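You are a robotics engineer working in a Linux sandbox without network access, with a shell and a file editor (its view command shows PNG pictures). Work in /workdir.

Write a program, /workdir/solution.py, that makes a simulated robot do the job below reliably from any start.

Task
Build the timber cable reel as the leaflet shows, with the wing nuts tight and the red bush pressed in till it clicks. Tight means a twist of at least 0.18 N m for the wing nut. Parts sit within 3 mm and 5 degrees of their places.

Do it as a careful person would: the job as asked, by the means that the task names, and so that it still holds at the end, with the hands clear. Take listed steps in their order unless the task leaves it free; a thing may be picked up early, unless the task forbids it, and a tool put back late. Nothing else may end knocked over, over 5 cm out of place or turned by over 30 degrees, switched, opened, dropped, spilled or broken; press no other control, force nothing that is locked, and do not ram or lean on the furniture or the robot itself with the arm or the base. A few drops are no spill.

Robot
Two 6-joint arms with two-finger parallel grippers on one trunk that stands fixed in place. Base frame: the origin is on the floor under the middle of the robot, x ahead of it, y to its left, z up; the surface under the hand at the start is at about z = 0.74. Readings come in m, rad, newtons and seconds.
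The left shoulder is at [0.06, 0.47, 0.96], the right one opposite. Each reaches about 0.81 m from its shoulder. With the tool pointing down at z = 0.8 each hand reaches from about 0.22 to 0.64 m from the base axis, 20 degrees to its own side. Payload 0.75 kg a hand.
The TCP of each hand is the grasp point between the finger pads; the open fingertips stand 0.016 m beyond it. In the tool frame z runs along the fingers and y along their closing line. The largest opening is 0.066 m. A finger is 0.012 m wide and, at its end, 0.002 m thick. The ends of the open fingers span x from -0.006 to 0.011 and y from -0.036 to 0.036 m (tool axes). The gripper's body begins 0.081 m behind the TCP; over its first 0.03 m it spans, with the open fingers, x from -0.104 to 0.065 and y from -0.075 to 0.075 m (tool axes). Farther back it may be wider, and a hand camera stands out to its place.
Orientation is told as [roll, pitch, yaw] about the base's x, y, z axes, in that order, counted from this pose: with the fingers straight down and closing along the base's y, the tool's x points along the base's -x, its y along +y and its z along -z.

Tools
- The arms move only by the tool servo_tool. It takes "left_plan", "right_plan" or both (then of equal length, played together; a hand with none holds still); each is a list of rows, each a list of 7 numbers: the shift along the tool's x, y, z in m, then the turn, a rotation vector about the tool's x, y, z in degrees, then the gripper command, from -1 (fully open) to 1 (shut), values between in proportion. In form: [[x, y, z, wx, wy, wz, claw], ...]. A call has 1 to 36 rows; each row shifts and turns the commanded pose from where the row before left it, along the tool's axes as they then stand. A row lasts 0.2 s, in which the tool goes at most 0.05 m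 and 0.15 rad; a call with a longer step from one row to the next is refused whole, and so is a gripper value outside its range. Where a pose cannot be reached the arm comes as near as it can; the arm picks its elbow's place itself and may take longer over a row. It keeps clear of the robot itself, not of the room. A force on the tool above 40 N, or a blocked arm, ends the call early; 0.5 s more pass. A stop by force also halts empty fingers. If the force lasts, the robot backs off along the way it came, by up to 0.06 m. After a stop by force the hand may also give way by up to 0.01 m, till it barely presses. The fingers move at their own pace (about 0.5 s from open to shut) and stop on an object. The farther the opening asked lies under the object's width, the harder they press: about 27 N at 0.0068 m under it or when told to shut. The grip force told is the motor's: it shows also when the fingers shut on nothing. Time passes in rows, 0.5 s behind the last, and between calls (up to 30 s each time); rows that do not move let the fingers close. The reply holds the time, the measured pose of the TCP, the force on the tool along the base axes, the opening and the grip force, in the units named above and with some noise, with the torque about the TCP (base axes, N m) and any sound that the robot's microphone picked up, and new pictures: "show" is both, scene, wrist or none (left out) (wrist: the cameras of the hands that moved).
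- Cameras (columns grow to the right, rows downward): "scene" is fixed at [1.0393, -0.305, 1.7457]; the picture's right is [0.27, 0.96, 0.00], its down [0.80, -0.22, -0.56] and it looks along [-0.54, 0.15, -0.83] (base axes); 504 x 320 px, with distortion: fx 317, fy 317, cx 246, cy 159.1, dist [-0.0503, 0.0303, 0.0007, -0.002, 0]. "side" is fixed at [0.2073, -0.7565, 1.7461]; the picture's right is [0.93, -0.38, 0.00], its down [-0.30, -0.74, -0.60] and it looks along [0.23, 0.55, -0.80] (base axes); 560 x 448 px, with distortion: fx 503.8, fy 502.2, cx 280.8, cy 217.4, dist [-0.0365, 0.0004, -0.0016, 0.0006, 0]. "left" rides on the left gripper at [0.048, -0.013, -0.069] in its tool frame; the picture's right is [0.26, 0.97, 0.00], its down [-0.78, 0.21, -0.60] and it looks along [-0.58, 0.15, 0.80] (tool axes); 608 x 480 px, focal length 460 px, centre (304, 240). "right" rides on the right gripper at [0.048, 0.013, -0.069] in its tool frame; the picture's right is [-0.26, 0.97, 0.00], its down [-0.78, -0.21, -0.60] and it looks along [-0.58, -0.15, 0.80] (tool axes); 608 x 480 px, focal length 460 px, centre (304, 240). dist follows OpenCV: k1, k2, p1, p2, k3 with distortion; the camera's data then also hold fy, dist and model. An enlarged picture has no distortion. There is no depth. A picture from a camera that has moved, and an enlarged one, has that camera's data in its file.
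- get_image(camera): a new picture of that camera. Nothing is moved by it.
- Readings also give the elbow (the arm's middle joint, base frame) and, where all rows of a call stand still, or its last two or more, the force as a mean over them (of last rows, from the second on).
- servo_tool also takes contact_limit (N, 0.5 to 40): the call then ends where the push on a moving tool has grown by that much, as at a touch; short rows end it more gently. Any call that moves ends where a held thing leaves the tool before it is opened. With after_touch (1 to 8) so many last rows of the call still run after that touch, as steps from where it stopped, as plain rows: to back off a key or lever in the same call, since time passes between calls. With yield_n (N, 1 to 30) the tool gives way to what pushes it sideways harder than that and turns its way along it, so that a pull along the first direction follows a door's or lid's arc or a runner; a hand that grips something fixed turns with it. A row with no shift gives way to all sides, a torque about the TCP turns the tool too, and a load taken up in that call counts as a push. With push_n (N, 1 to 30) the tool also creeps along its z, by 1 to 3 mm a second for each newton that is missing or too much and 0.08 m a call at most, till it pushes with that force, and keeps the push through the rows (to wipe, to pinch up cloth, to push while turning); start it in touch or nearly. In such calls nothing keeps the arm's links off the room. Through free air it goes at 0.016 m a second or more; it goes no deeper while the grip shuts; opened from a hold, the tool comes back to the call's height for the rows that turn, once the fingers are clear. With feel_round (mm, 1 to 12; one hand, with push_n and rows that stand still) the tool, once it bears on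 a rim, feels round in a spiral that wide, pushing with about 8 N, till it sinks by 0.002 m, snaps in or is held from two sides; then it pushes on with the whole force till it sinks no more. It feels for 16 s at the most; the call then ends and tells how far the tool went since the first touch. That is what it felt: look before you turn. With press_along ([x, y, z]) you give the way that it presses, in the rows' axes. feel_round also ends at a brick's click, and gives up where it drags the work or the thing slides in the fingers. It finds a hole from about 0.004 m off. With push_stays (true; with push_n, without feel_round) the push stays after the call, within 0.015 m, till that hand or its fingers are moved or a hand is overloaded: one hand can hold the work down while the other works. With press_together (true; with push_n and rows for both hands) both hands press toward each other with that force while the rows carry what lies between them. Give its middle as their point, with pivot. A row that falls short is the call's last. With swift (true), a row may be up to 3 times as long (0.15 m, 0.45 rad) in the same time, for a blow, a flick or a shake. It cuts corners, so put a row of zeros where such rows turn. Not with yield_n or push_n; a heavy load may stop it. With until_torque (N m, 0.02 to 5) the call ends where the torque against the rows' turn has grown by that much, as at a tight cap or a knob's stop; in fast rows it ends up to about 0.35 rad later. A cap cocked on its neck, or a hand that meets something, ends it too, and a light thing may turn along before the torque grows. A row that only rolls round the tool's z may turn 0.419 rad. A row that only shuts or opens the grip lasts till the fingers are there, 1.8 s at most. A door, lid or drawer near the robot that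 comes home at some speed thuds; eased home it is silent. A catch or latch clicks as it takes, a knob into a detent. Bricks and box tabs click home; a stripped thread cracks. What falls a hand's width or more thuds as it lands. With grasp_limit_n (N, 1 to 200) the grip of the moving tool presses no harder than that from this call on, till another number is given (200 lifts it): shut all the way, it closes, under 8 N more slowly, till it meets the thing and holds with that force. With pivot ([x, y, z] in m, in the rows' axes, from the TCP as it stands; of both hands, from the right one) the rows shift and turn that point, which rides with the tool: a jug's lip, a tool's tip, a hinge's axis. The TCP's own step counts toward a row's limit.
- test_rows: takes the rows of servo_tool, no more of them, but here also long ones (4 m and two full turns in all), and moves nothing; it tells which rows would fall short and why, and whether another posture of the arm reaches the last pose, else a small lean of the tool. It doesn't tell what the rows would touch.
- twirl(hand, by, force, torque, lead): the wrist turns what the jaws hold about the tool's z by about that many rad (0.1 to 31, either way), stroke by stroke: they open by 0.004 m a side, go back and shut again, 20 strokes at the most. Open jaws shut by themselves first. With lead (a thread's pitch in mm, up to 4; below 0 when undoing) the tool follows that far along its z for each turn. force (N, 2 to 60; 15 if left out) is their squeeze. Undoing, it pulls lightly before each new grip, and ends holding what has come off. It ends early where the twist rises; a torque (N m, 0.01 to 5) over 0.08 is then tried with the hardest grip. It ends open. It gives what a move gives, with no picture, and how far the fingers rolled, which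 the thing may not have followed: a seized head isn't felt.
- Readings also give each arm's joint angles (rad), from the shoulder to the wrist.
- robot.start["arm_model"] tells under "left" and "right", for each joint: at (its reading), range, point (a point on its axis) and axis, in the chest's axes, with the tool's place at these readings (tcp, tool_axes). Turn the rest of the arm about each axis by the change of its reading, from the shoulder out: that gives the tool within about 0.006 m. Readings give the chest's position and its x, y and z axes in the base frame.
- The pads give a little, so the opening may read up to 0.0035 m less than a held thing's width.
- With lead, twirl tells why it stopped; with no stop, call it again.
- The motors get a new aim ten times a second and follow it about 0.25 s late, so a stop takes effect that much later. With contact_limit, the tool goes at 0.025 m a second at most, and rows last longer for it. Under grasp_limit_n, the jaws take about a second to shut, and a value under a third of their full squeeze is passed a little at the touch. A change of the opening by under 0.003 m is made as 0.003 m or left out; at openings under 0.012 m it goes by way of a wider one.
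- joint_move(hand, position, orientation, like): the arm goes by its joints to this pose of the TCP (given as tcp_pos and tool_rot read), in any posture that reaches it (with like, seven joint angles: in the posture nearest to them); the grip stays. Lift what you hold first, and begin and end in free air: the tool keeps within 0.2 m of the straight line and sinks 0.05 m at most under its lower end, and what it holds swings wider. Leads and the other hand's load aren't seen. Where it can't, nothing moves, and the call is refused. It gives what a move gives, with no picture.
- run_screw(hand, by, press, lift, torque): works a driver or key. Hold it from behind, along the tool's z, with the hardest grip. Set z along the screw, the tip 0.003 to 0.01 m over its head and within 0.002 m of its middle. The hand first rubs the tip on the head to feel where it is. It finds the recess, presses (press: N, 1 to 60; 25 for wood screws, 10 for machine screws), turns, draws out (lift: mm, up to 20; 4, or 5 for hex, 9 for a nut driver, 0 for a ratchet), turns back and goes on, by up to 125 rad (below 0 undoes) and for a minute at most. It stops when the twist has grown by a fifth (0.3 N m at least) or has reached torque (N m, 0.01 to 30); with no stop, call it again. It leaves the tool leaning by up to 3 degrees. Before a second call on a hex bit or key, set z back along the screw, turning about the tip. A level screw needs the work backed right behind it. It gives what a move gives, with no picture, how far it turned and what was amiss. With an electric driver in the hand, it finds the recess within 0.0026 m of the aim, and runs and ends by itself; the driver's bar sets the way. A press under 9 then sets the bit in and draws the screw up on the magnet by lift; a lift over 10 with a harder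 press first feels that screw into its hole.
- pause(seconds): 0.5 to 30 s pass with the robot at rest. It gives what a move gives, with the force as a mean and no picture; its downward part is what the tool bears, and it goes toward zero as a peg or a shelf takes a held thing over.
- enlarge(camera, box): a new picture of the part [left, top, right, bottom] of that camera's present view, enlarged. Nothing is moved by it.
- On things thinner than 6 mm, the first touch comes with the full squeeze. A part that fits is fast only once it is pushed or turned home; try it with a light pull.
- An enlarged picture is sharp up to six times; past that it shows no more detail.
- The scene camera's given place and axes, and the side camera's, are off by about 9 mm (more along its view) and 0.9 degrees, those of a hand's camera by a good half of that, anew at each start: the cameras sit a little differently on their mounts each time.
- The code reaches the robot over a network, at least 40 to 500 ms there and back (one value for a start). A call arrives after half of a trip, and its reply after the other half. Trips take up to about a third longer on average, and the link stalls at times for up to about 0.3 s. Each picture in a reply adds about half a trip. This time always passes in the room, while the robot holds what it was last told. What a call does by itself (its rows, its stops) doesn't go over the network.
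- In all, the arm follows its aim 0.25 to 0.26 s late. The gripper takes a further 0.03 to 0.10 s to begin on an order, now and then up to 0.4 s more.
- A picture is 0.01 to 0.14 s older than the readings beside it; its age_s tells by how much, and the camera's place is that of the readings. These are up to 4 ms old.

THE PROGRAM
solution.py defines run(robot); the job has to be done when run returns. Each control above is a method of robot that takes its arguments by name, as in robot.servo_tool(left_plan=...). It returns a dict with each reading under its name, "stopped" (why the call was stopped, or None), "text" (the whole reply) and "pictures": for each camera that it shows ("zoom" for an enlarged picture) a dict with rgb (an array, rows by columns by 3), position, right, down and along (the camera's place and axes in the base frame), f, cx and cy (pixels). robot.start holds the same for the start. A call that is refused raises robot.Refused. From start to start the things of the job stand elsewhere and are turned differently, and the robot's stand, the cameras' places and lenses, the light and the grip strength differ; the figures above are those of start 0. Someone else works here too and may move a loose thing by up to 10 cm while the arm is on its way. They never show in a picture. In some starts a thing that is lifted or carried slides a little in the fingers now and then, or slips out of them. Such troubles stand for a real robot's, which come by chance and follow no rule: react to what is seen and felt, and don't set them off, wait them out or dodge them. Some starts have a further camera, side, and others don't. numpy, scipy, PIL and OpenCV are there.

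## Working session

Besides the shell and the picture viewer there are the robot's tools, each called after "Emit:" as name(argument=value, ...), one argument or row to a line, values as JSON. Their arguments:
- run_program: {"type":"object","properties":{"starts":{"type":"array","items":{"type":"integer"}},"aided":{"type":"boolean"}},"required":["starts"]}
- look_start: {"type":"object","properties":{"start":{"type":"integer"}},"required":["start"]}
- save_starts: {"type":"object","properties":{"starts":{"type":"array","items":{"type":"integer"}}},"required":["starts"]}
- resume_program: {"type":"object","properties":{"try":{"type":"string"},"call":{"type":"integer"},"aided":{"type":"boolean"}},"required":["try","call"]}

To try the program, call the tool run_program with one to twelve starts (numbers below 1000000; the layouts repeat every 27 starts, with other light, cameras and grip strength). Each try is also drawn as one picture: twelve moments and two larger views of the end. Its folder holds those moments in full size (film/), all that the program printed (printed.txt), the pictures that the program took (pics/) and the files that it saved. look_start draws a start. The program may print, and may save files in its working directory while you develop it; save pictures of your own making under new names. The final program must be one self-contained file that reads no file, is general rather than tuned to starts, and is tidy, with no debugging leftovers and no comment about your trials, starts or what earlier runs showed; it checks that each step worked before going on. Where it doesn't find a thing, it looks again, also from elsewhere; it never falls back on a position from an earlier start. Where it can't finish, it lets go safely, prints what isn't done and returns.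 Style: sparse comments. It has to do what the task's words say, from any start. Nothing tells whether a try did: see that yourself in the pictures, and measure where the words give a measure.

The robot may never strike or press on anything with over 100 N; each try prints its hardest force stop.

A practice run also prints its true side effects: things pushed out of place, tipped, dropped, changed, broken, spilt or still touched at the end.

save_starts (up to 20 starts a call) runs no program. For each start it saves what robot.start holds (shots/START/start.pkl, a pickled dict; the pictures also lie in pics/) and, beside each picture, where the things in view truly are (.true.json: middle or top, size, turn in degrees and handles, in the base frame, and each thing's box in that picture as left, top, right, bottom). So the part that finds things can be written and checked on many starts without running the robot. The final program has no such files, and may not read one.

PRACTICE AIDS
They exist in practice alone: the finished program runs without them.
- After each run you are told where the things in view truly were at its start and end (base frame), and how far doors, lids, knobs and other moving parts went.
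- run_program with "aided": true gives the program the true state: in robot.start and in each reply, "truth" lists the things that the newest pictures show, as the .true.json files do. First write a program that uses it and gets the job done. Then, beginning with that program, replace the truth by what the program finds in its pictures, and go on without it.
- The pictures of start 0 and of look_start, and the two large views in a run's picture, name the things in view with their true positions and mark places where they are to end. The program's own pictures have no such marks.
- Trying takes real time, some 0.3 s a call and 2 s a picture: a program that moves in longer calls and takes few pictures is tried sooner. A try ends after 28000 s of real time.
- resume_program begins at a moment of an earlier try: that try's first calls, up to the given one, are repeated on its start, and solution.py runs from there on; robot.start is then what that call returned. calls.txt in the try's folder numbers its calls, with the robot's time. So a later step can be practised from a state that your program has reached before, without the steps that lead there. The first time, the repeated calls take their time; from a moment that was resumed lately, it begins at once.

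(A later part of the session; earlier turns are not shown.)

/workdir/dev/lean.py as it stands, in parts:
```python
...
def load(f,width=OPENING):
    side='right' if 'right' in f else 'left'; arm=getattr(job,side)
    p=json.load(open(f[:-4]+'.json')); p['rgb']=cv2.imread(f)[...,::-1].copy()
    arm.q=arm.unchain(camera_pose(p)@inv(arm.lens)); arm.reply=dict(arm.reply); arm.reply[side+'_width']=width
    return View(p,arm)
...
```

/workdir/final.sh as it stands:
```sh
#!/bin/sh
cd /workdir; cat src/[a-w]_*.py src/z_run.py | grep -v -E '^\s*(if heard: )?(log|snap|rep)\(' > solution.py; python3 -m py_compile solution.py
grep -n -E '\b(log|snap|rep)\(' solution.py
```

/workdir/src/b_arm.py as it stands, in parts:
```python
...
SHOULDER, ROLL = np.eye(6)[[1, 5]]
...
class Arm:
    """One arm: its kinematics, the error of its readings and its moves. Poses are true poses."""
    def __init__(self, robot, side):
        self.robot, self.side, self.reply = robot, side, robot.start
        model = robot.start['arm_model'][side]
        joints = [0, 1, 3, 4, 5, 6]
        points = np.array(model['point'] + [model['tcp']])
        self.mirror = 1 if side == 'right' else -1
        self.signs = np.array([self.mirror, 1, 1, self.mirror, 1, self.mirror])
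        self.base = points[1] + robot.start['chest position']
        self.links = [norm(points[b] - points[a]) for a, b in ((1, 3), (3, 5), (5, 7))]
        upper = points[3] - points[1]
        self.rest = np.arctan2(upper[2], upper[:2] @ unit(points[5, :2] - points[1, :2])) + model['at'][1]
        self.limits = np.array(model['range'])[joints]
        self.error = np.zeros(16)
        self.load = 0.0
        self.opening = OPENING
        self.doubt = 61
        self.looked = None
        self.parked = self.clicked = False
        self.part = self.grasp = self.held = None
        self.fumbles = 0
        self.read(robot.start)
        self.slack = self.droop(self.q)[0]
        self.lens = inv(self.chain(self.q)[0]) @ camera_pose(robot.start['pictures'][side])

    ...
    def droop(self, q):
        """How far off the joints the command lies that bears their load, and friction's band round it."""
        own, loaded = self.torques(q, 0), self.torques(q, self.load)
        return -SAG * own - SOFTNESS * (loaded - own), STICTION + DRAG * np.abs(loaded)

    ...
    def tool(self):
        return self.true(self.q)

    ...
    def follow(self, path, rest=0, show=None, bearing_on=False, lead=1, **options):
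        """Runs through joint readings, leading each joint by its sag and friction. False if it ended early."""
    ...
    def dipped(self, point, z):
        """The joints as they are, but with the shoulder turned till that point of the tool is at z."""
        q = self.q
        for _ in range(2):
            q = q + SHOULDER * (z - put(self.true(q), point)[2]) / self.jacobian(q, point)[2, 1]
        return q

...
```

View /workdir/runs/049_start340/pics/135_zoom.png

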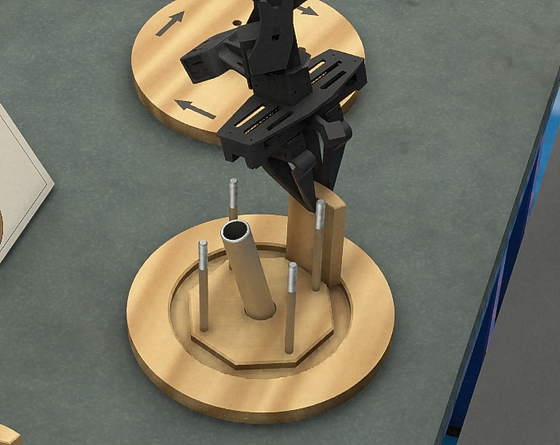

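View /workdir/runs/049_start340/pics/133_zoom.png

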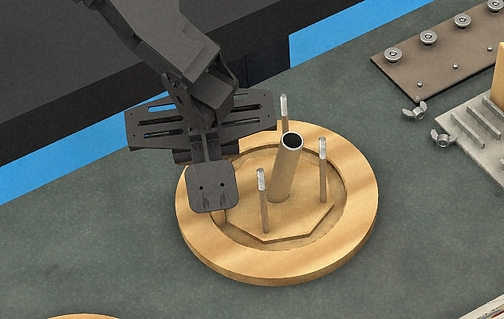

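```bash
cd /workdir && cat runs/045_start340/printed.txt | cut -c1-600; cat runs/044_start340/printed.txt | cut -c1-600; cat src/d_parts.py
```

```text
267.9 R [0.366, -0.2313, 0.8542] [0.022, 0.281, -0.385] 0.015 L [0.2055, 0.6168, 1.0327] 0.0282
[{'name': 'spindle tube', 'centre': [0.388, -0.161, 0.804], 'size': [0.026, 0.026, 0.114], 'yaw': -88.0, 'tilt': 0, 'foot_top_z': [0.747, 0.861]}]
[{'name': 'spindle tube', 'centre': [0.388, -0.161, 0.804], 'size': [0.026, 0.026, 0.114], 'yaw': -88.0, 'tilt': 0, 'foot_top_z': [0.747, 0.861]}]
320.3 R [0.2771, -0.0219, 0.8636] [-0.023, -0.232, 0.278] 0.0153 L [0.2053, 0.6167, 1.0312] 0.0282
[{'name': 'spindle tube', 'centre': [0.397, -0.155, 0.806], 'size': [0.026, 0.026, 0.114], 'yaw': -65.0, 'tilt': 13, 'foot_top_z': [0.747, 0.865]}]
[{'name': 'spindle tube', 'centre': [0.397, -0.155, 0.806], 'size': [0.026, 0.026, 0.114], 'yaw': -65.0, 'tilt': 13, 'foot_top_z': [0.747, 0.865]}]


# ---------------------------------------------------------------- the hand

HALF_TIP = 4.8 * MM
KNUCKLE = np.array([(-32, 0, -45), (-32, 11, -45), (21, 3, -45), (21, 28, -45)]) * MM
FINGER = np.vstack([box((-0.85, 8.7), (0, 1.65), (15.7,)), KNUCKLE])
FINGER_SHADE = np.vstack([FINGER, KNUCKLE - Z * 17 * MM])


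def fingers(points, width):
    return [(points + Y * width / 2) * (1, side, 1) for side in (-1, 1)]


def skin(corners, step):
    """Points on the faces of a convex body."""
    found = []
    for a, b, c in corners[ConvexHull(corners).simplices]:
        n = int(max(norm(b - a), norm(c - a), norm(c - b)) / step * 1.5) + 1
        found += [a + (b - a) * i / n + (c - a) * j / n for i in range(n + 1) for j in range(n + 1 - i)]
    found = np.vstack([corners, found])
    return found[np.union1d(np.arange(len(corners)), np.unique(np.round(found / step), axis=0, return_index=True)[1])]


def finger_edges():
    """The outline of the open fingers' ends, as their own camera sees it."""
    shape = Shape(2 * MM)
    ends = np.array([(9, 1.65, 15.7), (15.15, 14.4, -14.3), (-1, 0, 15.7), (-11.15, 2.67, -14.3), (9, 0, 15.7)]) * MM
    for points in fingers(ends, OPENING):
        shape.line(points[0], points[1]).line(points[2], points[3]).line(points[2], points[4], 1 * MM)
    return shape, np.vstack(fingers(ends[[2, 4]], OPENING))


FINGER_EDGES, FINGER_TIPS = finger_edges()
FINGER_SKIN = skin(FINGER, 4 * MM)
PALM_SKIN = np.vstack([skin(piece, 12 * MM) for piece in (
    box((-27, 17), (-75, 75), (-75, -105)), box((38, 64), (-36, 36), (-68, -100)),
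    box((-112, -30), (-30, 30), (-96, -145)), cylinder(42 * MM, -0.24, -0.1))])
KNUCKLE_SKIN = skin(box((-28, 21), (0, 24), (-45, -75)), 10 * MM)


class Grasp:
    """The tool's pose on a part, with the pads on contact and the fingertips bite beyond it.

    In a sure hold the opening reads no more than give under the width. A slantwise hold may turn the part."""

    def __init__(self, contact, closing, pointing, width, bite, room=6 * MM, cost=0.0, aside=0.0, give=4.7 * MM):
        R = np.stack([np.cross(closing, pointing), closing, pointing], 1)
        self.T = pose(contact - R @ (PAD + aside, 0, TIP - bite), R)
        self.contact, self.width, self.cost, self.give = np.asarray(contact, float), width, cost, give
        self.opening = min(width + 2 * room, OPENING)
        self.tilt = float(np.arccos(np.clip(-pointing[2], -1, 1)))
        self.slantwise = 0.1 < abs(closing[2]) < 0.9


def low_grasp(contact, closing, down, tilt, width, depth, **more):
    """A leaning grasp whose lowest fingertip corner is that deep under the contact."""
    s, c, off = abs(np.sin(tilt)), np.cos(tilt), HALF_TIP * max(1 - abs(tilt) / 0.7, 0)
    return Grasp(contact, closing, rot(closing * tilt) @ down, width, depth * c - off * s,
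                 aside=np.sign(tilt) * (off * c + depth * s - HALF_TIP), **more)


def fan(closings, tilts):
    """Closing and pointing directions, leaning from straight down about the closing line."""
    return [(n, rot(n * tilt * DEG) @ -Z, tilt * DEG) for n in closings for tilt in tilts]


AROUND = [heading(a) for a in np.arange(0, 360, 30) * DEG]


# ---------------------------------------------------------------- the parts (origins at their feet)

PLY, FLOOR, ROD_TOP = 16 * MM, 7 * MM, 126 * MM
DECK = 114 * MM
RIM_RADIUS = 120.25 * MM
THREAD, PITCH, SPIGOT = 6.7 * MM, 1.25 * MM, 7.5 * MM
RODS = polygon(56 * MM, 0, 4, np.pi / 4)


class Rest:
    """A way to lie on a flat top, with the outline seen from above at that level."""

    def __init__(self, T, level, outlines, span=0, step=15, play=None, rocks=((0, 0, 0),), leans=()):
        self.T, self.level, self.yaws = T, level, np.arange(0, span or 1, step) * DEG
        self.releases = [(0, T), *leans]
        self.play, self.rocks = np.array(play or ((-12, -6, 0, 6, 12) if span else (0,))) * DEG, np.array(rocks) * DEG
        self.extent = float(np.linalg.norm(outlines[0][:, :2], axis=1).max())
        self.outline = Shape(max(1.2 * MM, self.extent / 30))
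        for corners in outlines:
            self.outline.loop(corners * (1, 1, 0))


class Kind:
    """A sort of part. Tumbles are the lean and the spin, in degrees, within which all its looks occur."""

    def __init__(self, name, count, shape, colour, weight, rests, grasps, tumbles, close_up=None):
        self.name, self.count, self.shape, self.colour, self.weight = name, count, shape, colour, weight
        self.rests, self.grasps, self.tumbles, self.close_up = rests, grasps, np.array(tumbles) * DEG, close_up or shape
        self.is_round = not tumbles[1]
        corners = np.vstack(shape.hulls)
        self.middle = (corners.min(0) + corners.max(0)) / 2
        self.radius = float(np.linalg.norm(corners - self.middle, axis=1).max())
        self.skin = np.vstack([skin(hull, max(8 * MM, self.radius / 6)) for hull in shape.hulls])

    def lowest(self, T):
        return float(put(T, self.skin)[:, 2].min())

    def attitudes(self):
        step = min(12 * MM / self.radius, 0.33) / (1 + self.is_round)
        return [rot(heading(way) * lean) @ rot(Z * spin) for lean in np.arange(0, self.tumbles[0] + step / 2, step)
                for way in np.linspace(0, 2 * np.pi, int(2 * np.pi * np.sin(lean) / step) + 2)[1:]
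                for spin in np.arange(0, self.tumbles[1] or step, step)]


def annulus(outer, inner):
    return [polygon(outer, 0, 24), polygon(inner, 0, 16)[::-1]]


def oblong(length, width):
    return [np.array([(1, 1, 0), (-1, 1, 0), (-1, -1, 0), (1, -1, 0)]) * (length, width, 0) / 2]


def octagon(apothem, z):
    return polygon(apothem / np.cos(np.pi / 8), z, 8)


def rod_end(shape, rod, low, top):
    return shape.ring(2.8 * MM, top, rod, 1.2 * MM).drum(3.9 * MM, low, top - 3 * MM, rod).bulk(
        cylinder(4 * MM, low, top) + rod)


def lower_flange():
    shape = Shape(7 * MM).ring(RIM_RADIUS, PLY, step=4 * MM).ring(83.3 * MM, PLY).loop(octagon(61.9 * MM, PLY))
    shape.ring(81.4 * MM, 13.8 * MM, facing=(-1, 0.7)).ring(81.4 * MM, FLOOR, facing=(-1, -0.15))
    shape.loop(octagon(63.8 * MM, 13.8 * MM), facing=(1, 0.7)).loop(octagon(63.8 * MM, FLOOR), facing=(1, -0.15))
    shape.ring(14.5 * MM, PLY, step=4 * MM).ring(10.4 * MM, FLOOR, step=4 * MM, facing=(-1, 0))
    for rod in RODS:
        rod_end(shape, rod, 99 * MM, ROD_TOP).drum(3.9 * MM, PLY, 99 * MM, rod, sides=False)
    return shape.bulk(cylinder(RIM_RADIUS, 0, PLY))


def upper_flange():
    shape = Shape(3 * MM).ring(RIM_RADIUS, PLY, step=5 * MM).ring(RIM_RADIUS, 0.3 * MM, step=8 * MM, facing=(1, -0.1))
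    shape.ring(20 * MM, 31.6 * MM).ring(13.25 * MM, 31.6 * MM).ring(20 * MM, PLY, facing=(1, -0.1))
    arrow = np.array([(-24, 99.8), (8, 99.8), (8, 105), (26, 97), (8, 89), (8, 94.2), (-24, 94.2)])
    for k, rod in enumerate(RODS):
        shape.ring(4.6 * MM, PLY, rod, 1.5 * MM)
        shape.loop(put(flat(0, 0, PLY, k * np.pi / 2), np.c_[arrow, np.zeros(7)] * MM), 6 * MM)
    shape.drum(20 * MM, PLY, 31.6 * MM).drum(RIM_RADIUS, 0, PLY, sides=False)
    grasps = [Grasp(Z * 25 * MM, n, a, 40 * MM, 6.5 * MM - 5 * MM * abs(tilt), 9 * MM)
              for n, a, tilt in fan(AROUND, (0, -15, 15, 30))]
    rest = Rest(np.eye(4), PLY, [polygon(RIM_RADIUS, 0, 48)], play=range(-45, 45, 3))
    return Kind('upper flange', 1, shape, 'wood', 3.5, [rest], grasps, (20, 90))


def tube():
    length = 114 * MM
    shape = Shape(5 * MM).drum(12.9 * MM, 0, length).ring(12.9 * MM, 0.7 * MM, step=3 * MM, facing=(1, -0.1))
    for z, up in ((length, 1), (0, -1)):
        shape.ring(12.2 * MM, z, step=2 * MM, facing=(0, up)).ring(10.4 * MM, z, step=2 * MM, facing=(0, up))
    rests = [Rest(np.eye(4), length, [polygon(10 * MM, 0, 24)[::-1]]),
             Rest(pose((-length / 2, 0, 13 * MM), rot(Y * np.pi / 2)), 13 * MM, oblong(length, 24 * MM), 180, 5)]
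    grasps = [Grasp(Z * (length - 12 * MM), n, a, 26 * MM, 8 * MM, 8 * MM)
              for n, a, _ in fan(AROUND, (0, -15, 15, -30, 30, -45, 45, -60, 60, -75, 75))]
    return Kind('tube', 1, shape, 'steel', 1.0, rests, grasps, (90, 0))


def stave_profile(inset, z):
    a = np.linspace(-1, 1, 9) * np.arcsin((30.4 * MM - 1.2 * inset) / (81.5 * MM - inset))
    back = [heading(b) * (81.5 * MM - inset) - X * 73.05 * MM for b in a]
    face = [np.array([inset - 8.45 * MM, side * (26.05 * MM - 0.67 * inset), 0]) for side in (1, -1)]
    return np.array(back + face) + Z * z


def stave():
    """Its x points out of the reel, through the rounded back."""
    top, shoulder, foot = stave_profile(0.65 * MM, 0.1), stave_profile(0, 98.4 * MM), stave_profile(0, 1.2 * MM)
    shape = Shape(4 * MM).loop(top, 2.5 * MM, (-1, -0.45)).loop(shoulder, 2.5 * MM, (1, 0.45))
    close_up = Shape(2 * MM).loop(top, 1.5 * MM).loop(shoulder, 1.2 * MM, (1, 0.45))
    for version in (shape, close_up):
        version.loop(foot, facing=(1, 0)).solid(np.vstack([top, shoulder, stave_profile(0, 0)]))
        for k in (0, 8, 9, 10):
            version.line(foot[k], shoulder[k])
    rests = [Rest(np.eye(4), 99 * MM, [shoulder], 360, 10)]
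    for side, level, width in ((-1, 10.5 * MM, 60 * MM), (1, 16 * MM, 52 * MM)):
        T = pose((-side * 0.05, 0, 8.1 * MM), rot(Y * side * np.pi / 2))
        rests.append(Rest(T, level, oblong(0.1, width), 180, 5))
    # Leaning forward, the hand's camera sees the stave's foot.
    grasps = [Grasp(Z * 89 * MM, n, a, 16.2 * MM, 7 * MM, cost=1.2 * (tilt <= 0))
              for n, a, tilt in fan((X, -X), range(-75, 76, 15))]
    grasps += [Grasp((2 * MM, 0, 80 * MM), n, a, 59.7 * MM, 3 * MM, cost=1.5)
               for n, a, tilt in fan((Y, -Y), range(-90, 91, 15)) if abs(tilt) > 0.7]
    return Kind('stave', 8, shape, 'wood', 0.4, rests, grasps, (90, 360), close_up)


def washer():
    shape = Shape(1.5 * MM).ring(11.7 * MM, 4 * MM).ring(5.15 * MM, 4 * MM).drum(12 * MM, 0, 4 * MM, sides=False)
    shape.ring(12 * MM, 0.3 * MM, step=3 * MM, facing=(1, -0.1))
    grasps = [low_grasp(Z * 2 * MM, n, -Z, tilt, 24 * MM, 2 * MM, give=3.1 * MM)
              for n, _, tilt in fan(AROUND, (0, -15, 15, -30, 30, 40))]
    # One that stands on its edge is taken from above and let go leaning, so that it falls flat.
    grasps += [Grasp(Z * 2 * MM, n, -Y, 24 * MM, 3 * MM, give=3.1 * MM) for n in (X, -X)]
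    rest = Rest(np.eye(4), 4 * MM, annulus(11.7 * MM, 5.15 * MM), leans=[(3, pose(Z * 10.4 * MM, rot(X * 60 * DEG)))])
    return Kind('washer', 4, shape, 'steel', 0.1, [rest], grasps, (90, 0))


def wing_nut():
    """Its x runs along the wings."""
    wing = np.array([(7.7, 2.7), (14, 7), (17, 14), (16, 20), (12.4, 21), (5.8, 10)]) * MM
    shape = Shape(1.6 * MM).ring(7.9 * MM, 0.5 * MM).ring(7.9 * MM, 9.5 * MM).drum(7.9 * MM, 0, 10 * MM)
    shape.ring(5.1 * MM, 10 * MM, facing=(0, 1)).ring(5.1 * MM, 0, facing=(0, -1))
    for side in (-1, 1):
        faces = [np.c_[side * wing[:, 0], np.full(6, y), wing[:, 1]] for y in (-1.75 * MM, 1.75 * MM)]
        shape.solid(np.vstack(faces))
        for face in faces:
            for a, b in zip(face, face[1:]):
                shape.line(a, b)
    half = np.c_[np.vstack([(7.9 * MM, 0), wing]) - (0, 10.5 * MM), np.zeros(7)]
    lying = pose((0, -10.5 * MM, 8 * MM), rot(-X * np.pi / 2))
    # Let go on the edge of its barrel, it falls upright.
    leans = [(0.3, pose(Z * 3.2 * MM, rot(X * side * 24 * DEG))) for side in (-1, 1)]
    rests = [Rest(np.eye(4), 10 * MM, annulus(7.7 * MM, 5.1 * MM), 180, play=range(-90, 90, 6), leans=leans),
             Rest(lying, 10 * MM, [np.vstack([half, half[::-1] * (-1, 1, 1)])], 360, 15,
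                  rocks=[Z * roll for roll in range(-20, 21, 10)] + [X * -30])]
    grasps = [Grasp(Z * 14.5 * MM, n, a, 34 * MM, bite * MM, 5 * MM, cost + 0.7 * (0.7 < abs(tilt) < 1.2), give=2 * MM)
              for bite, cost in ((4.5, 0), (1.5, 1)) for n, a, tilt in fan((X, -X), range(-135, 136, 15))]
    # A lying nut that is hard to get at is taken by the barrel's ends, or slantwise.
    holds = [((0, -4.5, 5), Z, 10, 3.5, 1.5)]
    for hand in (-1, 1):
        for contact, slant, width in (((4 * hand, 0, 10), 1.11, 31), ((hand, 0, 13.5), 2.1, 32.7)):
            holds += [(contact, unit(Z + slant * hand * X), width, depth, cost) for depth, cost in ((4, 1.8), (2, 3.5))]
    grasps += [low_grasp(np.array(contact) * MM, side * n, Y, tilt * DEG, width * MM, depth * MM, room=5 * MM, cost=cost)
               for contact, n, width, depth, cost in holds for side in (-1, 1)
               for tilt in (-47, -43, -30, -15, 0, 15, 30, 43, 47) if depth > 2 or abs(tilt) > 40]
    grasps += [Grasp(Z * 6 * MM, n, -Z, 16 * MM, 4 * MM, aside=-2 * MM) for n in (Y, -Y)]
    return Kind('wing nut', 4, shape, 'steel', 0.1, rests, grasps, (130, 180))


def bush():
    top = 14.5 * MM
    shape = Shape(2.5 * MM).ring(19.2 * MM, top).ring(10 * MM, top, facing=(0, 1)).drum(19.2 * MM, 7.5 * MM, top)
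    shape.ring(19.2 * MM, 7.5 * MM, facing=(1, -0.1)).drum(12.8 * MM, 0, 7.5 * MM, sides=False)
    grasps = [Grasp(Z * 11.5 * MM, n, a, 38.4 * MM, 3 * MM, 7 * MM) for n, a, _ in fan(AROUND, (0, -15, 15, -30, 30, 45))]
    return Kind('bush', 1, shape, 'red', 0.1, [Rest(np.eye(4), top, annulus(19.2 * MM, 10 * MM))], grasps, (100, 0))


RIM = Shape(5 * MM).ring(RIM_RADIUS, PLY)
OUTLINE = Shape(5 * MM).ring(RIM_RADIUS, PLY, facing=(-1, 0)).ring(RIM_RADIUS, 0.5 * MM, facing=(1, 0))
LOWER = lower_flange()
KINDS = TUBE, STAVE, UPPER, WASHER, NUT, BUSH = tube(), stave(), upper_flange(), washer(), wing_nut(), bush()
SMALL = WASHER, NUT, BUSH
BY_BARREL = NUT.grasps[-2:]
ON_COLLAR = [Grasp(Z * 14.5 * MM, n, -Z, 27 * MM, 0, 0) for n in AROUND]
BY_WINGS = Grasp(Z * 14.5 * MM, X, -Z, 34 * MM, 6.5 * MM, 5 * MM, aside=-PAD)
```

```bash
cd /workdir && cat > solution.py <<'EOF'
def run(robot):
    import numpy as np
    s = robot.start
    print(s['clock'], 'R', s['right_tcp_pos'], s['right_tool_rot'], s['right_width'], s['right_contact_force'])
    roll, pitch, yaw = s['right_tool_rot']
    c, n = np.cos, np.sin
    Rx = np.array([[1, 0, 0], [0, c(roll), -n(roll)], [0, n(roll), c(roll)]])
    Ry = np.array([[c(pitch), 0, n(pitch)], [0, 1, 0], [-n(pitch), 0, c(pitch)]])
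    Rz = np.array([[c(yaw), -n(yaw), 0], [n(yaw), c(yaw), 0], [0, 0, 1]])
    R = Rz @ Ry @ Rx @ np.diag([-1, 1, -1])
    step = R.T @ np.array([-0.0002, -0.0001, -0.0015])
    for k in range(12):
        r = robot.servo_tool(right_plan=[[*map(float, step), 0, 0, 0, 1]], show='scene')
        print(r['clock'], r['right_tcp_pos'], r['right_contact_force'],
              [(t['name'][:5], t['centre'], t['tilt'], t['yaw']) for t in r.get('truth', []) if 'tube' in t['name'] or 'lower' in t['name'] or t['centre'][1] < -0.2 and 'stave' in t['name']])
EOF
```

```text
(no output)
```

Emit:
resume_program(
  try="041_start340",
  call=100,
  aided=true,
)

```text
start 340: the program ran to its end; ended at 278 s after 12 calls; force stops 0; side effects: reel stave0 is still touched; picture: runs/050_start340/film.png
truly, at the start (base frame, m): lower flange middle [0.444, -0.107, 0.803], turned -92.0 degrees; spindle tube middle [0.512, -0.302, 0.797], turned -88.0 degrees; upper flange middle [0.508, -0.489, 0.756], turned 75.0 degrees; stave middle [0.435, 0.107, 0.796], turned -90.0 degrees; stave middle [0.435, 0.159, 0.796], turned -90.0 degrees; stave middle [0.435, 0.211, 0.796], turned -90.0 degrees; stave middle [0.435, 0.263, 0.796], turned -90.0 degrees; stave middle [0.53, 0.107, 0.796], turned -90.0 degrees; stave middle [0.53, 0.159, 0.796], turned -90.0 degrees; stave middle [0.53, 0.211, 0.796], turned -90.0 degrees; stave middle [0.53, 0.263, 0.796], turned -90.0 degrees; thick washer middle [0.275, 0.215, 0.758], turned -90.0 degrees; thick washer middle [0.275, 0.275, 0.758], turned -90.0 degrees; wing nut middle [0.582, 0.375, 0.748], turned 66.0 degrees; wing nut middle [0.369, 0.063, 0.748], turned -95.0 degrees; wing nut middle [0.425, 0.063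, 0.748], turned -135.0 degrees
truly, at the end (base frame, m): lower flange middle [0.388, -0.161, 0.803], turned -90.0 degrees; spindle tube middle [0.388, -0.161, 0.804], turned -88.0 degrees; upper flange middle [0.508, -0.489, 0.756], turned 75.0 degrees; stave middle [0.36, -0.227, 0.798], turned -113.0 degrees; stave middle [0.435, 0.159, 0.796], turned -90.0 degrees; stave middle [0.435, 0.211, 0.796], turned -90.0 degrees; stave middle [0.435, 0.263, 0.796], turned -90.0 degrees; stave middle [0.53, 0.107, 0.796], turned -90.0 degrees; stave middle [0.53, 0.159, 0.796], turned -90.0 degrees; stave middle [0.53, 0.211, 0.796], turned -90.0 degrees; stave middle [0.53, 0.263, 0.796], turned -90.0 degrees; thick washer middle [0.275, 0.095, 0.758], turned -90.0 degrees; thick washer middle [0.275, 0.155, 0.758], turned -90.0 degrees; thick washer middle [0.275, 0.215, 0.758], turned -90.0 degrees; thick washer middle [0.275, 0.275, 0.758], turned -90.0 degrees; wing nut middle [0.582, 0.375, 0.748], turned 66.0 degrees
267.9 R [0.366, -0.2313, 0.8542] [0.022, 0.281, -0.385] 0.015 [3.6, 2.1, 2.7]
268.6 [0.3658, -0.2314, 0.8533] [2.9, 0.9, 2.5] [('lower', [0.388, -0.161, 0.803], 0, -90.0), ('spind', [0.388, -0.161, 0.804], 0, -88.0), ('stave', [0.361, -0.227, 0.807], 1, -113.0)]
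269.4 [0.3659, -0.2312, 0.8526] [1.6, 1.1, 3.8] [('lower', [0.388, -0.161, 0.803], 0, -90.0), ('spind', [0.388, -0.161, 0.804], 0, -88.0), ('stave', [0.362, -0.227, 0.806], 2, -113.0)]
270.2 [0.3654, -0.2322, 0.8512] [2.2, 2.2, 3.2] [('lower', [0.388, -0.161, 0.803], 0, -90.0), ('spind', [0.388, -0.161, 0.804], 0, -88.0), ('stave', [0.361, -0.228, 0.804], 1, -113.0)]
271.0 [0.3654, -0.2324, 0.8507] [0.5, -0.2, 4.2] [('lower', [0.388, -0.161, 0.803], 0, -90.0), ('spind', [0.388, -0.161, 0.804], 0, -88.0), ('stave', [0.361, -0.228, 0.804], 1, -113.0)]
271.8 [0.3653, -0.2325, 0.85] [-1.3, -1.4, 7.8] [('lower', [0.388, -0.161, 0.803], 0, -90.0), ('spind', [0.388, -0.161, 0.804], 0, -88.0), ('stave', [0.361, -0.229, 0.803], 1, -113.0)]
272.7 [0.3652, -0.2323, 0.8497] [-5.4, -3.1, 11.1] [('lower', [0.388, -0.161, 0.803], 0, -90.0), ('spind', [0.388, -0.161, 0.804], 0, -88.0), ('stave', [0.361, -0.228, 0.803], 1, -113.0)]
273.5 [0.3645, -0.2316, 0.8493] [-3.6, -0.8, 13.3] [('lower', [0.388, -0.161, 0.803], 0, -90.0), ('spind', [0.388, -0.161, 0.804], 0, -88.0), ('stave', [0.36, -0.228, 0.803], 1, -112.0)]
274.3 [0.3639, -0.2305, 0.8488] [-4.0, -1.3, 14.7] [('lower', [0.388, -0.161, 0.803], 0, -90.0), ('spind', [0.388, -0.161, 0.804], 0, -88.0), ('stave', [0.36, -0.227, 0.802], 2, -113.0)]
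275.1 [0.3631, -0.2293, 0.8484] [-2.3, 0.1, 15.3] [('lower', [0.388, -0.161, 0.803], 0, -90.0), ('spind', [0.388, -0.161, 0.804], 0, -88.0), ('stave', [0.359, -0.227, 0.802], 3, -113.0)]
275.9 [0.3628, -0.2283, 0.8476] [-1.6, 0.7, 19.2] [('lower', [0.388, -0.161, 0.803], 0, -90.0), ('spind', [0.388, -0.161, 0.804], 0, -88.0), ('stave', [0.359, -0.226, 0.801], 3, -113.0)]
276.7 [0.3628, -0.2283, 0.8444] [-0.4, 0.1, 14.3] [('lower', [0.388, -0.161, 0.803], 0, -90.0), ('spind', [0.388, -0.161, 0.804], 0, -88.0), ('stave', [0.359, -0.226, 0.798], 3, -113.0)]
277.5 [0.3639, -0.2296, 0.8439] [0.2, 0.1, 14.2] [('lower', [0.388, -0.161, 0.803], 0, -90.0), ('spind', [0.388, -0.161, 0.804], 0, -88.0), ('stave', [0.36, -0.227, 0.798], 2, -113.0)]
```

```bash
cd /workdir && cat runs/050_start340/printed.txt | cut -c1-400
```

```text
267.9 R [0.366, -0.2313, 0.8542] [0.022, 0.281, -0.385] 0.015 [3.6, 2.1, 2.7]
268.6 [0.3658, -0.2314, 0.8533] [2.9, 0.9, 2.5] [('lower', [0.388, -0.161, 0.803], 0, -90.0), ('spind', [0.388, -0.161, 0.804], 0, -88.0), ('stave', [0.361, -0.227, 0.807], 1, -113.0)]
269.4 [0.3659, -0.2312, 0.8526] [1.6, 1.1, 3.8] [('lower', [0.388, -0.161, 0.803], 0, -90.0), ('spind', [0.388, -0.161, 0.804], 0, -88.0), ('stave', [0.362, -0.227, 0.806], 2, -113.0)]
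270.2 [0.3654, -0.2322, 0.8512] [2.2, 2.2, 3.2] [('lower', [0.388, -0.161, 0.803], 0, -90.0), ('spind', [0.388, -0.161, 0.804], 0, -88.0), ('stave', [0.361, -0.228, 0.804], 1, -113.0)]
271.0 [0.3654, -0.2324, 0.8507] [0.5, -0.2, 4.2] [('lower', [0.388, -0.161, 0.803], 0, -90.0), ('spind', [0.388, -0.161, 0.804], 0, -88.0), ('stave', [0.361, -0.228, 0.804], 1, -113.0)]
271.8 [0.3653, -0.2325, 0.85] [-1.3, -1.4, 7.8] [('lower', [0.388, -0.161, 0.803], 0, -90.0), ('spind', [0.388, -0.161, 0.804], 0, -88.0), ('stave', [0.361, -0.229, 0.803], 1, -113.0)]
272.7 [0.3652, -0.2323, 0.8497] [-5.4, -3.1, 11.1] [('lower', [0.388, -0.161, 0.803], 0, -90.0), ('spind', [0.388, -0.161, 0.804], 0, -88.0), ('stave', [0.361, -0.228, 0.803], 1, -113.0)]
273.5 [0.3645, -0.2316, 0.8493] [-3.6, -0.8, 13.3] [('lower', [0.388, -0.161, 0.803], 0, -90.0), ('spind', [0.388, -0.161, 0.804], 0, -88.0), ('stave', [0.36, -0.228, 0.803], 1, -112.0)]
274.3 [0.3639, -0.2305, 0.8488] [-4.0, -1.3, 14.7] [('lower', [0.388, -0.161, 0.803], 0, -90.0), ('spind', [0.388, -0.161, 0.804], 0, -88.0), ('stave', [0.36, -0.227, 0.802], 2, -113.0)]
275.1 [0.3631, -0.2293, 0.8484] [-2.3, 0.1, 15.3] [('lower', [0.388, -0.161, 0.803], 0, -90.0), ('spind', [0.388, -0.161, 0.804], 0, -88.0), ('stave', [0.359, -0.227, 0.802], 3, -113.0)]
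275.9 [0.3628, -0.2283, 0.8476] [-1.6, 0.7, 19.2] [('lower', [0.388, -0.161, 0.803], 0, -90.0), ('spind', [0.388, -0.161, 0.804], 0, -88.0), ('stave', [0.359, -0.226, 0.801], 3, -113.0)]
276.7 [0.3628, -0.2283, 0.8444] [-0.4, 0.1, 14.3] [('lower', [0.388, -0.161, 0.803], 0, -90.0), ('spind', [0.388, -0.161, 0.804], 0, -88.0), ('stave', [0.359, -0.226, 0.798], 3, -113.0)]
277.5 [0.3639, -0.2296, 0.8439] [0.2, 0.1, 14.2] [('lower', [0.388, -0.161, 0.803], 0, -90.0), ('spind', [0.388, -0.161, 0.804], 0, -88.0), ('stave', [0.36, -0.227, 0.798], 2, -113.0)]
```

```bash
cd /workdir && cat > /tmp/probe_tail.py <<'EOF'

def run(robot):
    arm = Arm(robot, 'right') if 'arm_model' in robot.start and 'right' in robot.start['pictures'] else None
    if arm is None:
        r = robot.get_image(camera='right')
        import pickle
        robot.start['pictures'] = r['pictures']
        robot.start.setdefault('arm_model', MODEL)
        arm = Arm(robot, 'right')
    arm.opening = 0
    arm.load = 0.4
    arm.slack = arm.droop(arm.q)[0] + LAG * arm.droop(arm.q)[1] * SHOULDER
    start = arm.q
    aim = arm.dipped(np.zeros(3), arm.tool[2, 3] - DEPTH)
    arm.follow([start + SHOULDER * (aim - start) * (k + 1) / ROWS for k in range(ROWS)], bearing_on=True)
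    for k in range(2):
        r = robot.get_image(camera='scene')
        print(arm.reply['right_tcp_pos'], arm.reply['right_tool_rot'], arm.reply['right_contact_force'],
              [(t['name'][:5], t['centre'], t['tilt'], t['yaw']) for t in r.get('truth', []) if 'tube' in t['name'] or 'lower' in t['name'] or t['centre'][1] < -0.2 and 'stave' in t['name']])
EOF
cat > dev/probe.sh <<'EOF'
#!/bin/sh
cd /workdir
cat src/a_math.py src/b_arm.py | grep -v -E '^\s*(if heard: )?(log|snap|rep)\(' > solution.py
python3 - >> solution.py <<PY
import pickle, glob
s = pickle.load(open(sorted(glob.glob('shots/*/start.pkl'))[0], 'rb'))
print('MODEL =', repr(s['arm_model']))
PY
echo "DEPTH, ROWS, LAG = $1, $2, $3" >> solution.py
cat /tmp/probe_tail.py >> solution.py
python3 -m py_compile solution.py
EOF
chmod +x dev/probe.sh; dev/probe.sh 0.0105 1 0; tail -22 solution.py | cut -c1-200
```

```text
    return pose(picture['position'], u @ v)
MODEL = {'left': {'at': [0.52482, -0.02356, 0.00017, 1.54933, 0.00244, 1.63066, 0.5222], 'range': [[-3.05433, 3.05433], [-1.81514, 1.22173], [0.0, 0.0], [0.03491, 3.10669], [-3.05433, 3.05433], [-1.83
DEPTH, ROWS, LAG = 0.0105, 1, 0

def run(robot):
    arm = Arm(robot, 'right') if 'arm_model' in robot.start and 'right' in robot.start['pictures'] else None
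    if arm is None:
        r = robot.get_image(camera='right')
        import pickle
        robot.start['pictures'] = r['pictures']
        robot.start.setdefault('arm_model', MODEL)
        arm = Arm(robot, 'right')
    arm.opening = 0
    arm.load = 0.4
    arm.slack = arm.droop(arm.q)[0] + LAG * arm.droop(arm.q)[1] * SHOULDER
    start = arm.q
    aim = arm.dipped(np.zeros(3), arm.tool[2, 3] - DEPTH)
    arm.follow([start + SHOULDER * (aim - start) * (k + 1) / ROWS for k in range(ROWS)], bearing_on=True)
    for k in range(2):
        r = robot.get_image(camera='scene')
        print(arm.reply['right_tcp_pos'], arm.reply['right_tool_rot'], arm.reply['right_contact_force'],
              [(t['name'][:5], t['centre'], t['tilt'], t['yaw']) for t in r.get('truth', []) if 'tube' in t['name'] or 'lower' in t['name'] or t['centre'][1] < -0.2 and 'stave' in t['name']])
```

Emit:
resume_program(
  try="041_start340",
  call=100,
  aided=true,
)

```text
start 340: the program ran to its end; ended at 269 s after 4 calls; force stops 0; side effects: reel stave0 is still touched; picture: runs/051_start340/film.png
truly, at the start (base frame, m): lower flange middle [0.444, -0.107, 0.803], turned -92.0 degrees; spindle tube middle [0.512, -0.302, 0.797], turned -88.0 degrees; upper flange middle [0.508, -0.489, 0.756], turned 75.0 degrees; stave middle [0.435, 0.107, 0.796], turned -90.0 degrees; stave middle [0.435, 0.159, 0.796], turned -90.0 degrees; stave middle [0.435, 0.211, 0.796], turned -90.0 degrees; stave middle [0.435, 0.263, 0.796], turned -90.0 degrees; stave middle [0.53, 0.107, 0.796], turned -90.0 degrees; stave middle [0.53, 0.159, 0.796], turned -90.0 degrees; stave middle [0.53, 0.211, 0.796], turned -90.0 degrees; stave middle [0.53, 0.263, 0.796],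 turned -90.0 degrees; thick washer middle [0.275, 0.215, 0.758], turned -90.0 degrees; thick washer middle [0.275, 0.275, 0.758], turned -90.0 degrees; wing nut middle [0.582, 0.375, 0.748], turned 66.0 degrees; wing nut middle [0.369, 0.063, 0.748], turned -95.0 degrees; wing nut middle [0.425, 0.063, 0.748], turned -135.0 degrees
truly, at the end (base frame, m): lower flange middle [0.387, -0.162, 0.803], turned -90.0 degrees; spindle tube middle [0.387, -0.162, 0.804], turned -88.0 degrees; upper flange middle [0.508, -0.489, 0.756], turned 75.0 degrees; stave middle [0.358, -0.228, 0.797], turned -113.0 degrees; stave middle [0.435, 0.159, 0.796], turned -90.0 degrees; stave middle [0.435, 0.211, 0.796], turned -90.0 degrees; stave middle [0.435, 0.263, 0.796], turned -90.0 degrees; stave middle [0.53, 0.107, 0.796], turned -90.0 degrees; stave middle [0.53, 0.159, 0.796], turned -90.0 degrees; stave middle [0.53, 0.211, 0.796], turned -90.0 degrees; stave middle [0.53, 0.263, 0.796], turned -90.0 degrees; thick washer middle [0.275, 0.095, 0.758], turned -90.0 degrees; thick washer middle [0.275, 0.155, 0.758], turned -90.0 degrees; thick washer middle [0.275, 0.215, 0.758], turned -90.0 degrees; thick washer middle [0.275, 0.275, 0.758], turned -90.0 degrees; wing nut middle [0.582, 0.375, 0.748], turned 66.0 degrees
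[0.3634, -0.2321, 0.8439] [0.004, 0.3, -0.398] [-0.5, 0.4, 10.3] [('lower', [0.387, -0.162, 0.803], 0, -90.0), ('spind', [0.387, -0.162, 0.804], 0, -88.0), ('stave', [0.358, -0.228, 0.797], 0, -113.0)]
[0.3634, -0.2321, 0.8439] [0.004, 0.3, -0.398] [-0.5, 0.4, 10.3] [('lower', [0.387, -0.162, 0.803], 0, -90.0), ('spind', [0.387, -0.162, 0.804], 0, -88.0), ('stave', [0.358, -0.228, 0.797], 0, -113.0)]
```

```bash
cd /workdir && cat runs/051_start340/printed.txt | cut -c1-400
```

```text
[0.3634, -0.2321, 0.8439] [0.004, 0.3, -0.398] [-0.5, 0.4, 10.3] [('lower', [0.387, -0.162, 0.803], 0, -90.0), ('spind', [0.387, -0.162, 0.804], 0, -88.0), ('stave', [0.358, -0.228, 0.797], 0, -113.0)]
[0.3634, -0.2321, 0.8439] [0.004, 0.3, -0.398] [-0.5, 0.4, 10.3] [('lower', [0.387, -0.162, 0.803], 0, -90.0), ('spind', [0.387, -0.162, 0.804], 0, -88.0), ('stave', [0.358, -0.228, 0.797], 0, -113.0)]
```

```bash
cd /workdir && dev/probe.sh 0.0077 1 0
```

```text
(no output)
```

Emit:
resume_program(
  try="041_start340",
  call=100,
  aided=true,
)

```text
start 340: the program ran to its end; ended at 269 s after 4 calls; force stops 0; side effects: reel stave0 is still touched; picture: runs/052_start340/film.png
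truly, at the start (base frame, m): lower flange middle [0.444, -0.107, 0.803], turned -92.0 degrees; spindle tube middle [0.512, -0.302, 0.797], turned -88.0 degrees; upper flange middle [0.508, -0.489, 0.756], turned 75.0 degrees; stave middle [0.435, 0.107, 0.796], turned -90.0 degrees; stave middle [0.435, 0.159, 0.796], turned -90.0 degrees; stave middle [0.435, 0.211, 0.796], turned -90.0 degrees; stave middle [0.435, 0.263, 0.796], turned -90.0 degrees; stave middle [0.53, 0.107, 0.796], turned -90.0 degrees; stave middle [0.53, 0.159, 0.796], turned -90.0 degrees; stave middle [0.53, 0.211, 0.796], turned -90.0 degrees; stave middle [0.53, 0.263, 0.796], turned -90.0 degrees; thick washer middle [0.275, 0.215, 0.758], turned -90.0 degrees; thick washer middle [0.275, 0.275, 0.758], turned -90.0 degrees; wing nut middle [0.582, 0.375, 0.748], turned 66.0 degrees; wing nut middle [0.369, 0.063, 0.748], turned -95.0 degrees; wing nut middle [0.425, 0.063, 0.748], turned -135.0 degrees
truly, at the end (base frame, m): lower flange middle [0.387, -0.162, 0.803], turned -90.0 degrees; spindle tube middle [0.387, -0.162, 0.804], turned -88.0 degrees; upper flange middle [0.508, -0.489, 0.756], turned 75.0 degrees; stave middle [0.358, -0.228, 0.797], turned -113.0 degrees; stave middle [0.435, 0.159, 0.796], turned -90.0 degrees; stave middle [0.435, 0.211, 0.796], turned -90.0 degrees; stave middle [0.435, 0.263, 0.796], turned -90.0 degrees; stave middle [0.53, 0.107, 0.796], turned -90.0 degrees; stave middle [0.53, 0.159, 0.796], turned -90.0 degrees; stave middle [0.53, 0.211, 0.796], turned -90.0 degrees; stave middle [0.53, 0.263, 0.796], turned -90.0 degrees; thick washer middle [0.275, 0.095, 0.758], turned -90.0 degrees; thick washer middle [0.275, 0.155, 0.758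], turned -90.0 degrees; thick washer middle [0.275, 0.215, 0.758], turned -90.0 degrees; thick washer middle [0.275, 0.275, 0.758], turned -90.0 degrees; wing nut middle [0.582, 0.375, 0.748], turned 66.0 degrees
[0.3638, -0.2322, 0.844] [0.004, 0.296, -0.396] [-0.6, 0.1, 5.2] [('lower', [0.387, -0.162, 0.803], 0, -90.0), ('spind', [0.387, -0.162, 0.804], 0, -88.0), ('stave', [0.358, -0.228, 0.797], 1, -113.0)]
[0.3638, -0.2322, 0.844] [0.004, 0.296, -0.396] [-0.6, 0.1, 5.2] [('lower', [0.387, -0.162, 0.803], 0, -90.0), ('spind', [0.387, -0.162, 0.804], 0, -88.0), ('stave', [0.358, -0.228, 0.797], 1, -113.0)]
```

```bash
cd /workdir && cat runs/052_start340/printed.txt | cut -c1-400; for r in 040_start336 041_start338 041_start340 041_start345 041_start346; do echo $r; cat runs/$r/printed.txt | cut -c1-200; done
```

```text
[0.3638, -0.2322, 0.844] [0.004, 0.296, -0.396] [-0.6, 0.1, 5.2] [('lower', [0.387, -0.162, 0.803], 0, -90.0), ('spind', [0.387, -0.162, 0.804], 0, -88.0), ('stave', [0.358, -0.228, 0.797], 1, -113.0)]
[0.3638, -0.2322, 0.844] [0.004, 0.296, -0.396] [-0.6, 0.1, 5.2] [('lower', [0.387, -0.162, 0.803], 0, -90.0), ('spind', [0.387, -0.162, 0.804], 0, -88.0), ('stave', [0.358, -0.228, 0.797], 1, -113.0)]
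040_start336
Setback: the tube is not seen in its seat.
A wing nut is tight at 0.27 N m.
A wing nut is tight at 0.30 N m.
A wing nut is tight at 0.27 N m.
A wing nut is tight at 0.34 N m.
The reel is built.
041_start338
Setback: the bush was lost from sight.
Setback: the fingers do not get round the stave.
Setback: the stave does not go in.
Setback: the tube is not seen in its seat.
A wing nut is tight at 0.32 N m.
A wing nut is tight at 0.26 N m.
Setback: the fingers missed the wing nut.
Setback: the left hand does not reach there.
A wing nut is tight at 0.29 N m.
A wing nut is tight at 0.21 N m.
The reel is built.
041_start340
Setback: the tube is not seen in its seat.
Setback: the reel was lost from sight.
A wing nut is tight at 0.28 N m.
A wing nut is tight at 0.29 N m.
A wing nut is tight at 0.28 N m.
A wing nut is tight at 0.28 N m.
The reel is built.
041_start345
Setback: the stave is not seen in its seat.
Setback: the stave does not go in.
Setback: the tube is not seen in its seat.
Setback: the upper flange does not go in.
Setback: the upper flange does not go in.
A wing nut is tight at 0.31 N m.
A wing nut is tight at 0.22 N m.
Setback: the fingers missed the wing nut.
A wing nut is tight at 0.29 N m.
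Setback: the fingers missed the wing nut.
A wing nut is tight at 0.28 N m.
The reel is built.
041_start346
Setback: the tube is not seen in its seat.
Setback: the wing nut was lost from sight.
A wing nut is tight at 0.26 N m.
A wing nut is tight at 0.28 N m.
A wing nut is tight at 0.31 N m.
A wing nut is tight at 0.28 N m.
The reel is built.
```

```bash
cd /workdir && cp keep/solution_040.py solution.py && cmp solution.py runs/041_start340/solution.py && cmp solution.py runs/040_start327/solution.py && echo identical && python3 -m py_compile solution.py && grep -n -E "open\(|pickle|truth|np\.(load|save)|imwrite|imread|\.save\(" solution.py; grep -n -E "^(import|from) " solution.py; grep -n "#" solution.py | cut -c1-170
```

```text
identical
2:import contextlib
3:import copy
4:import functools
5:import itertools
7:import cv2
8:import numpy as np
9:from scipy.optimize import least_squares
10:from scipy.spatial import ConvexHull
23:# ---------------------------------------------------------------- poses
126:# ---------------------------------------------------------------- arms
130:# How far each joint gives under the arm's own weight and under a load, in rad per N m.
132:# Half the band in which friction holds each joint against its command, in rad, and what each N m adds to it.
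136:# How far off a joint ends once it has been moved.
475:# ---------------------------------------------------------------- seeing
765:# ---------------------------------------------------------------- the hand
833:# ---------------------------------------------------------------- the parts (origins at their feet)
950:    # Leaning forward, the hand's camera sees the stave's foot.
963:    # One that stands on its edge is taken from above and let go leaning, so that it falls flat.
982:    # Let go on the edge of its barrel, it falls upright.
989:    # A lying nut that is hard to get at is taken by the barrel's ends, or slantwise.
1019:# ---------------------------------------------------------------- calibration
1129:# ---------------------------------------------------------------- finding parts
1343:# ---------------------------------------------------------------- the bench and what stands on it
1458:# ---------------------------------------------------------------- handling
1463:# Costs and poses of a sweeping stave, from the place on the bench under the foot of its flat face.
1645:                # The flat pads square it up, so a slant seen across them is mostly an error of sight.
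1798:        # Each time that there was no way, the hand is let a little closer to things.
1929:# ---------------------------------------------------------------- getting ready
2163:# ---------------------------------------------------------------- building
2173:# How far off the aim, in mm, a part is tried after each miss.
2544:            # What stands on a rod or has clicked home is not to be pulled at.
```

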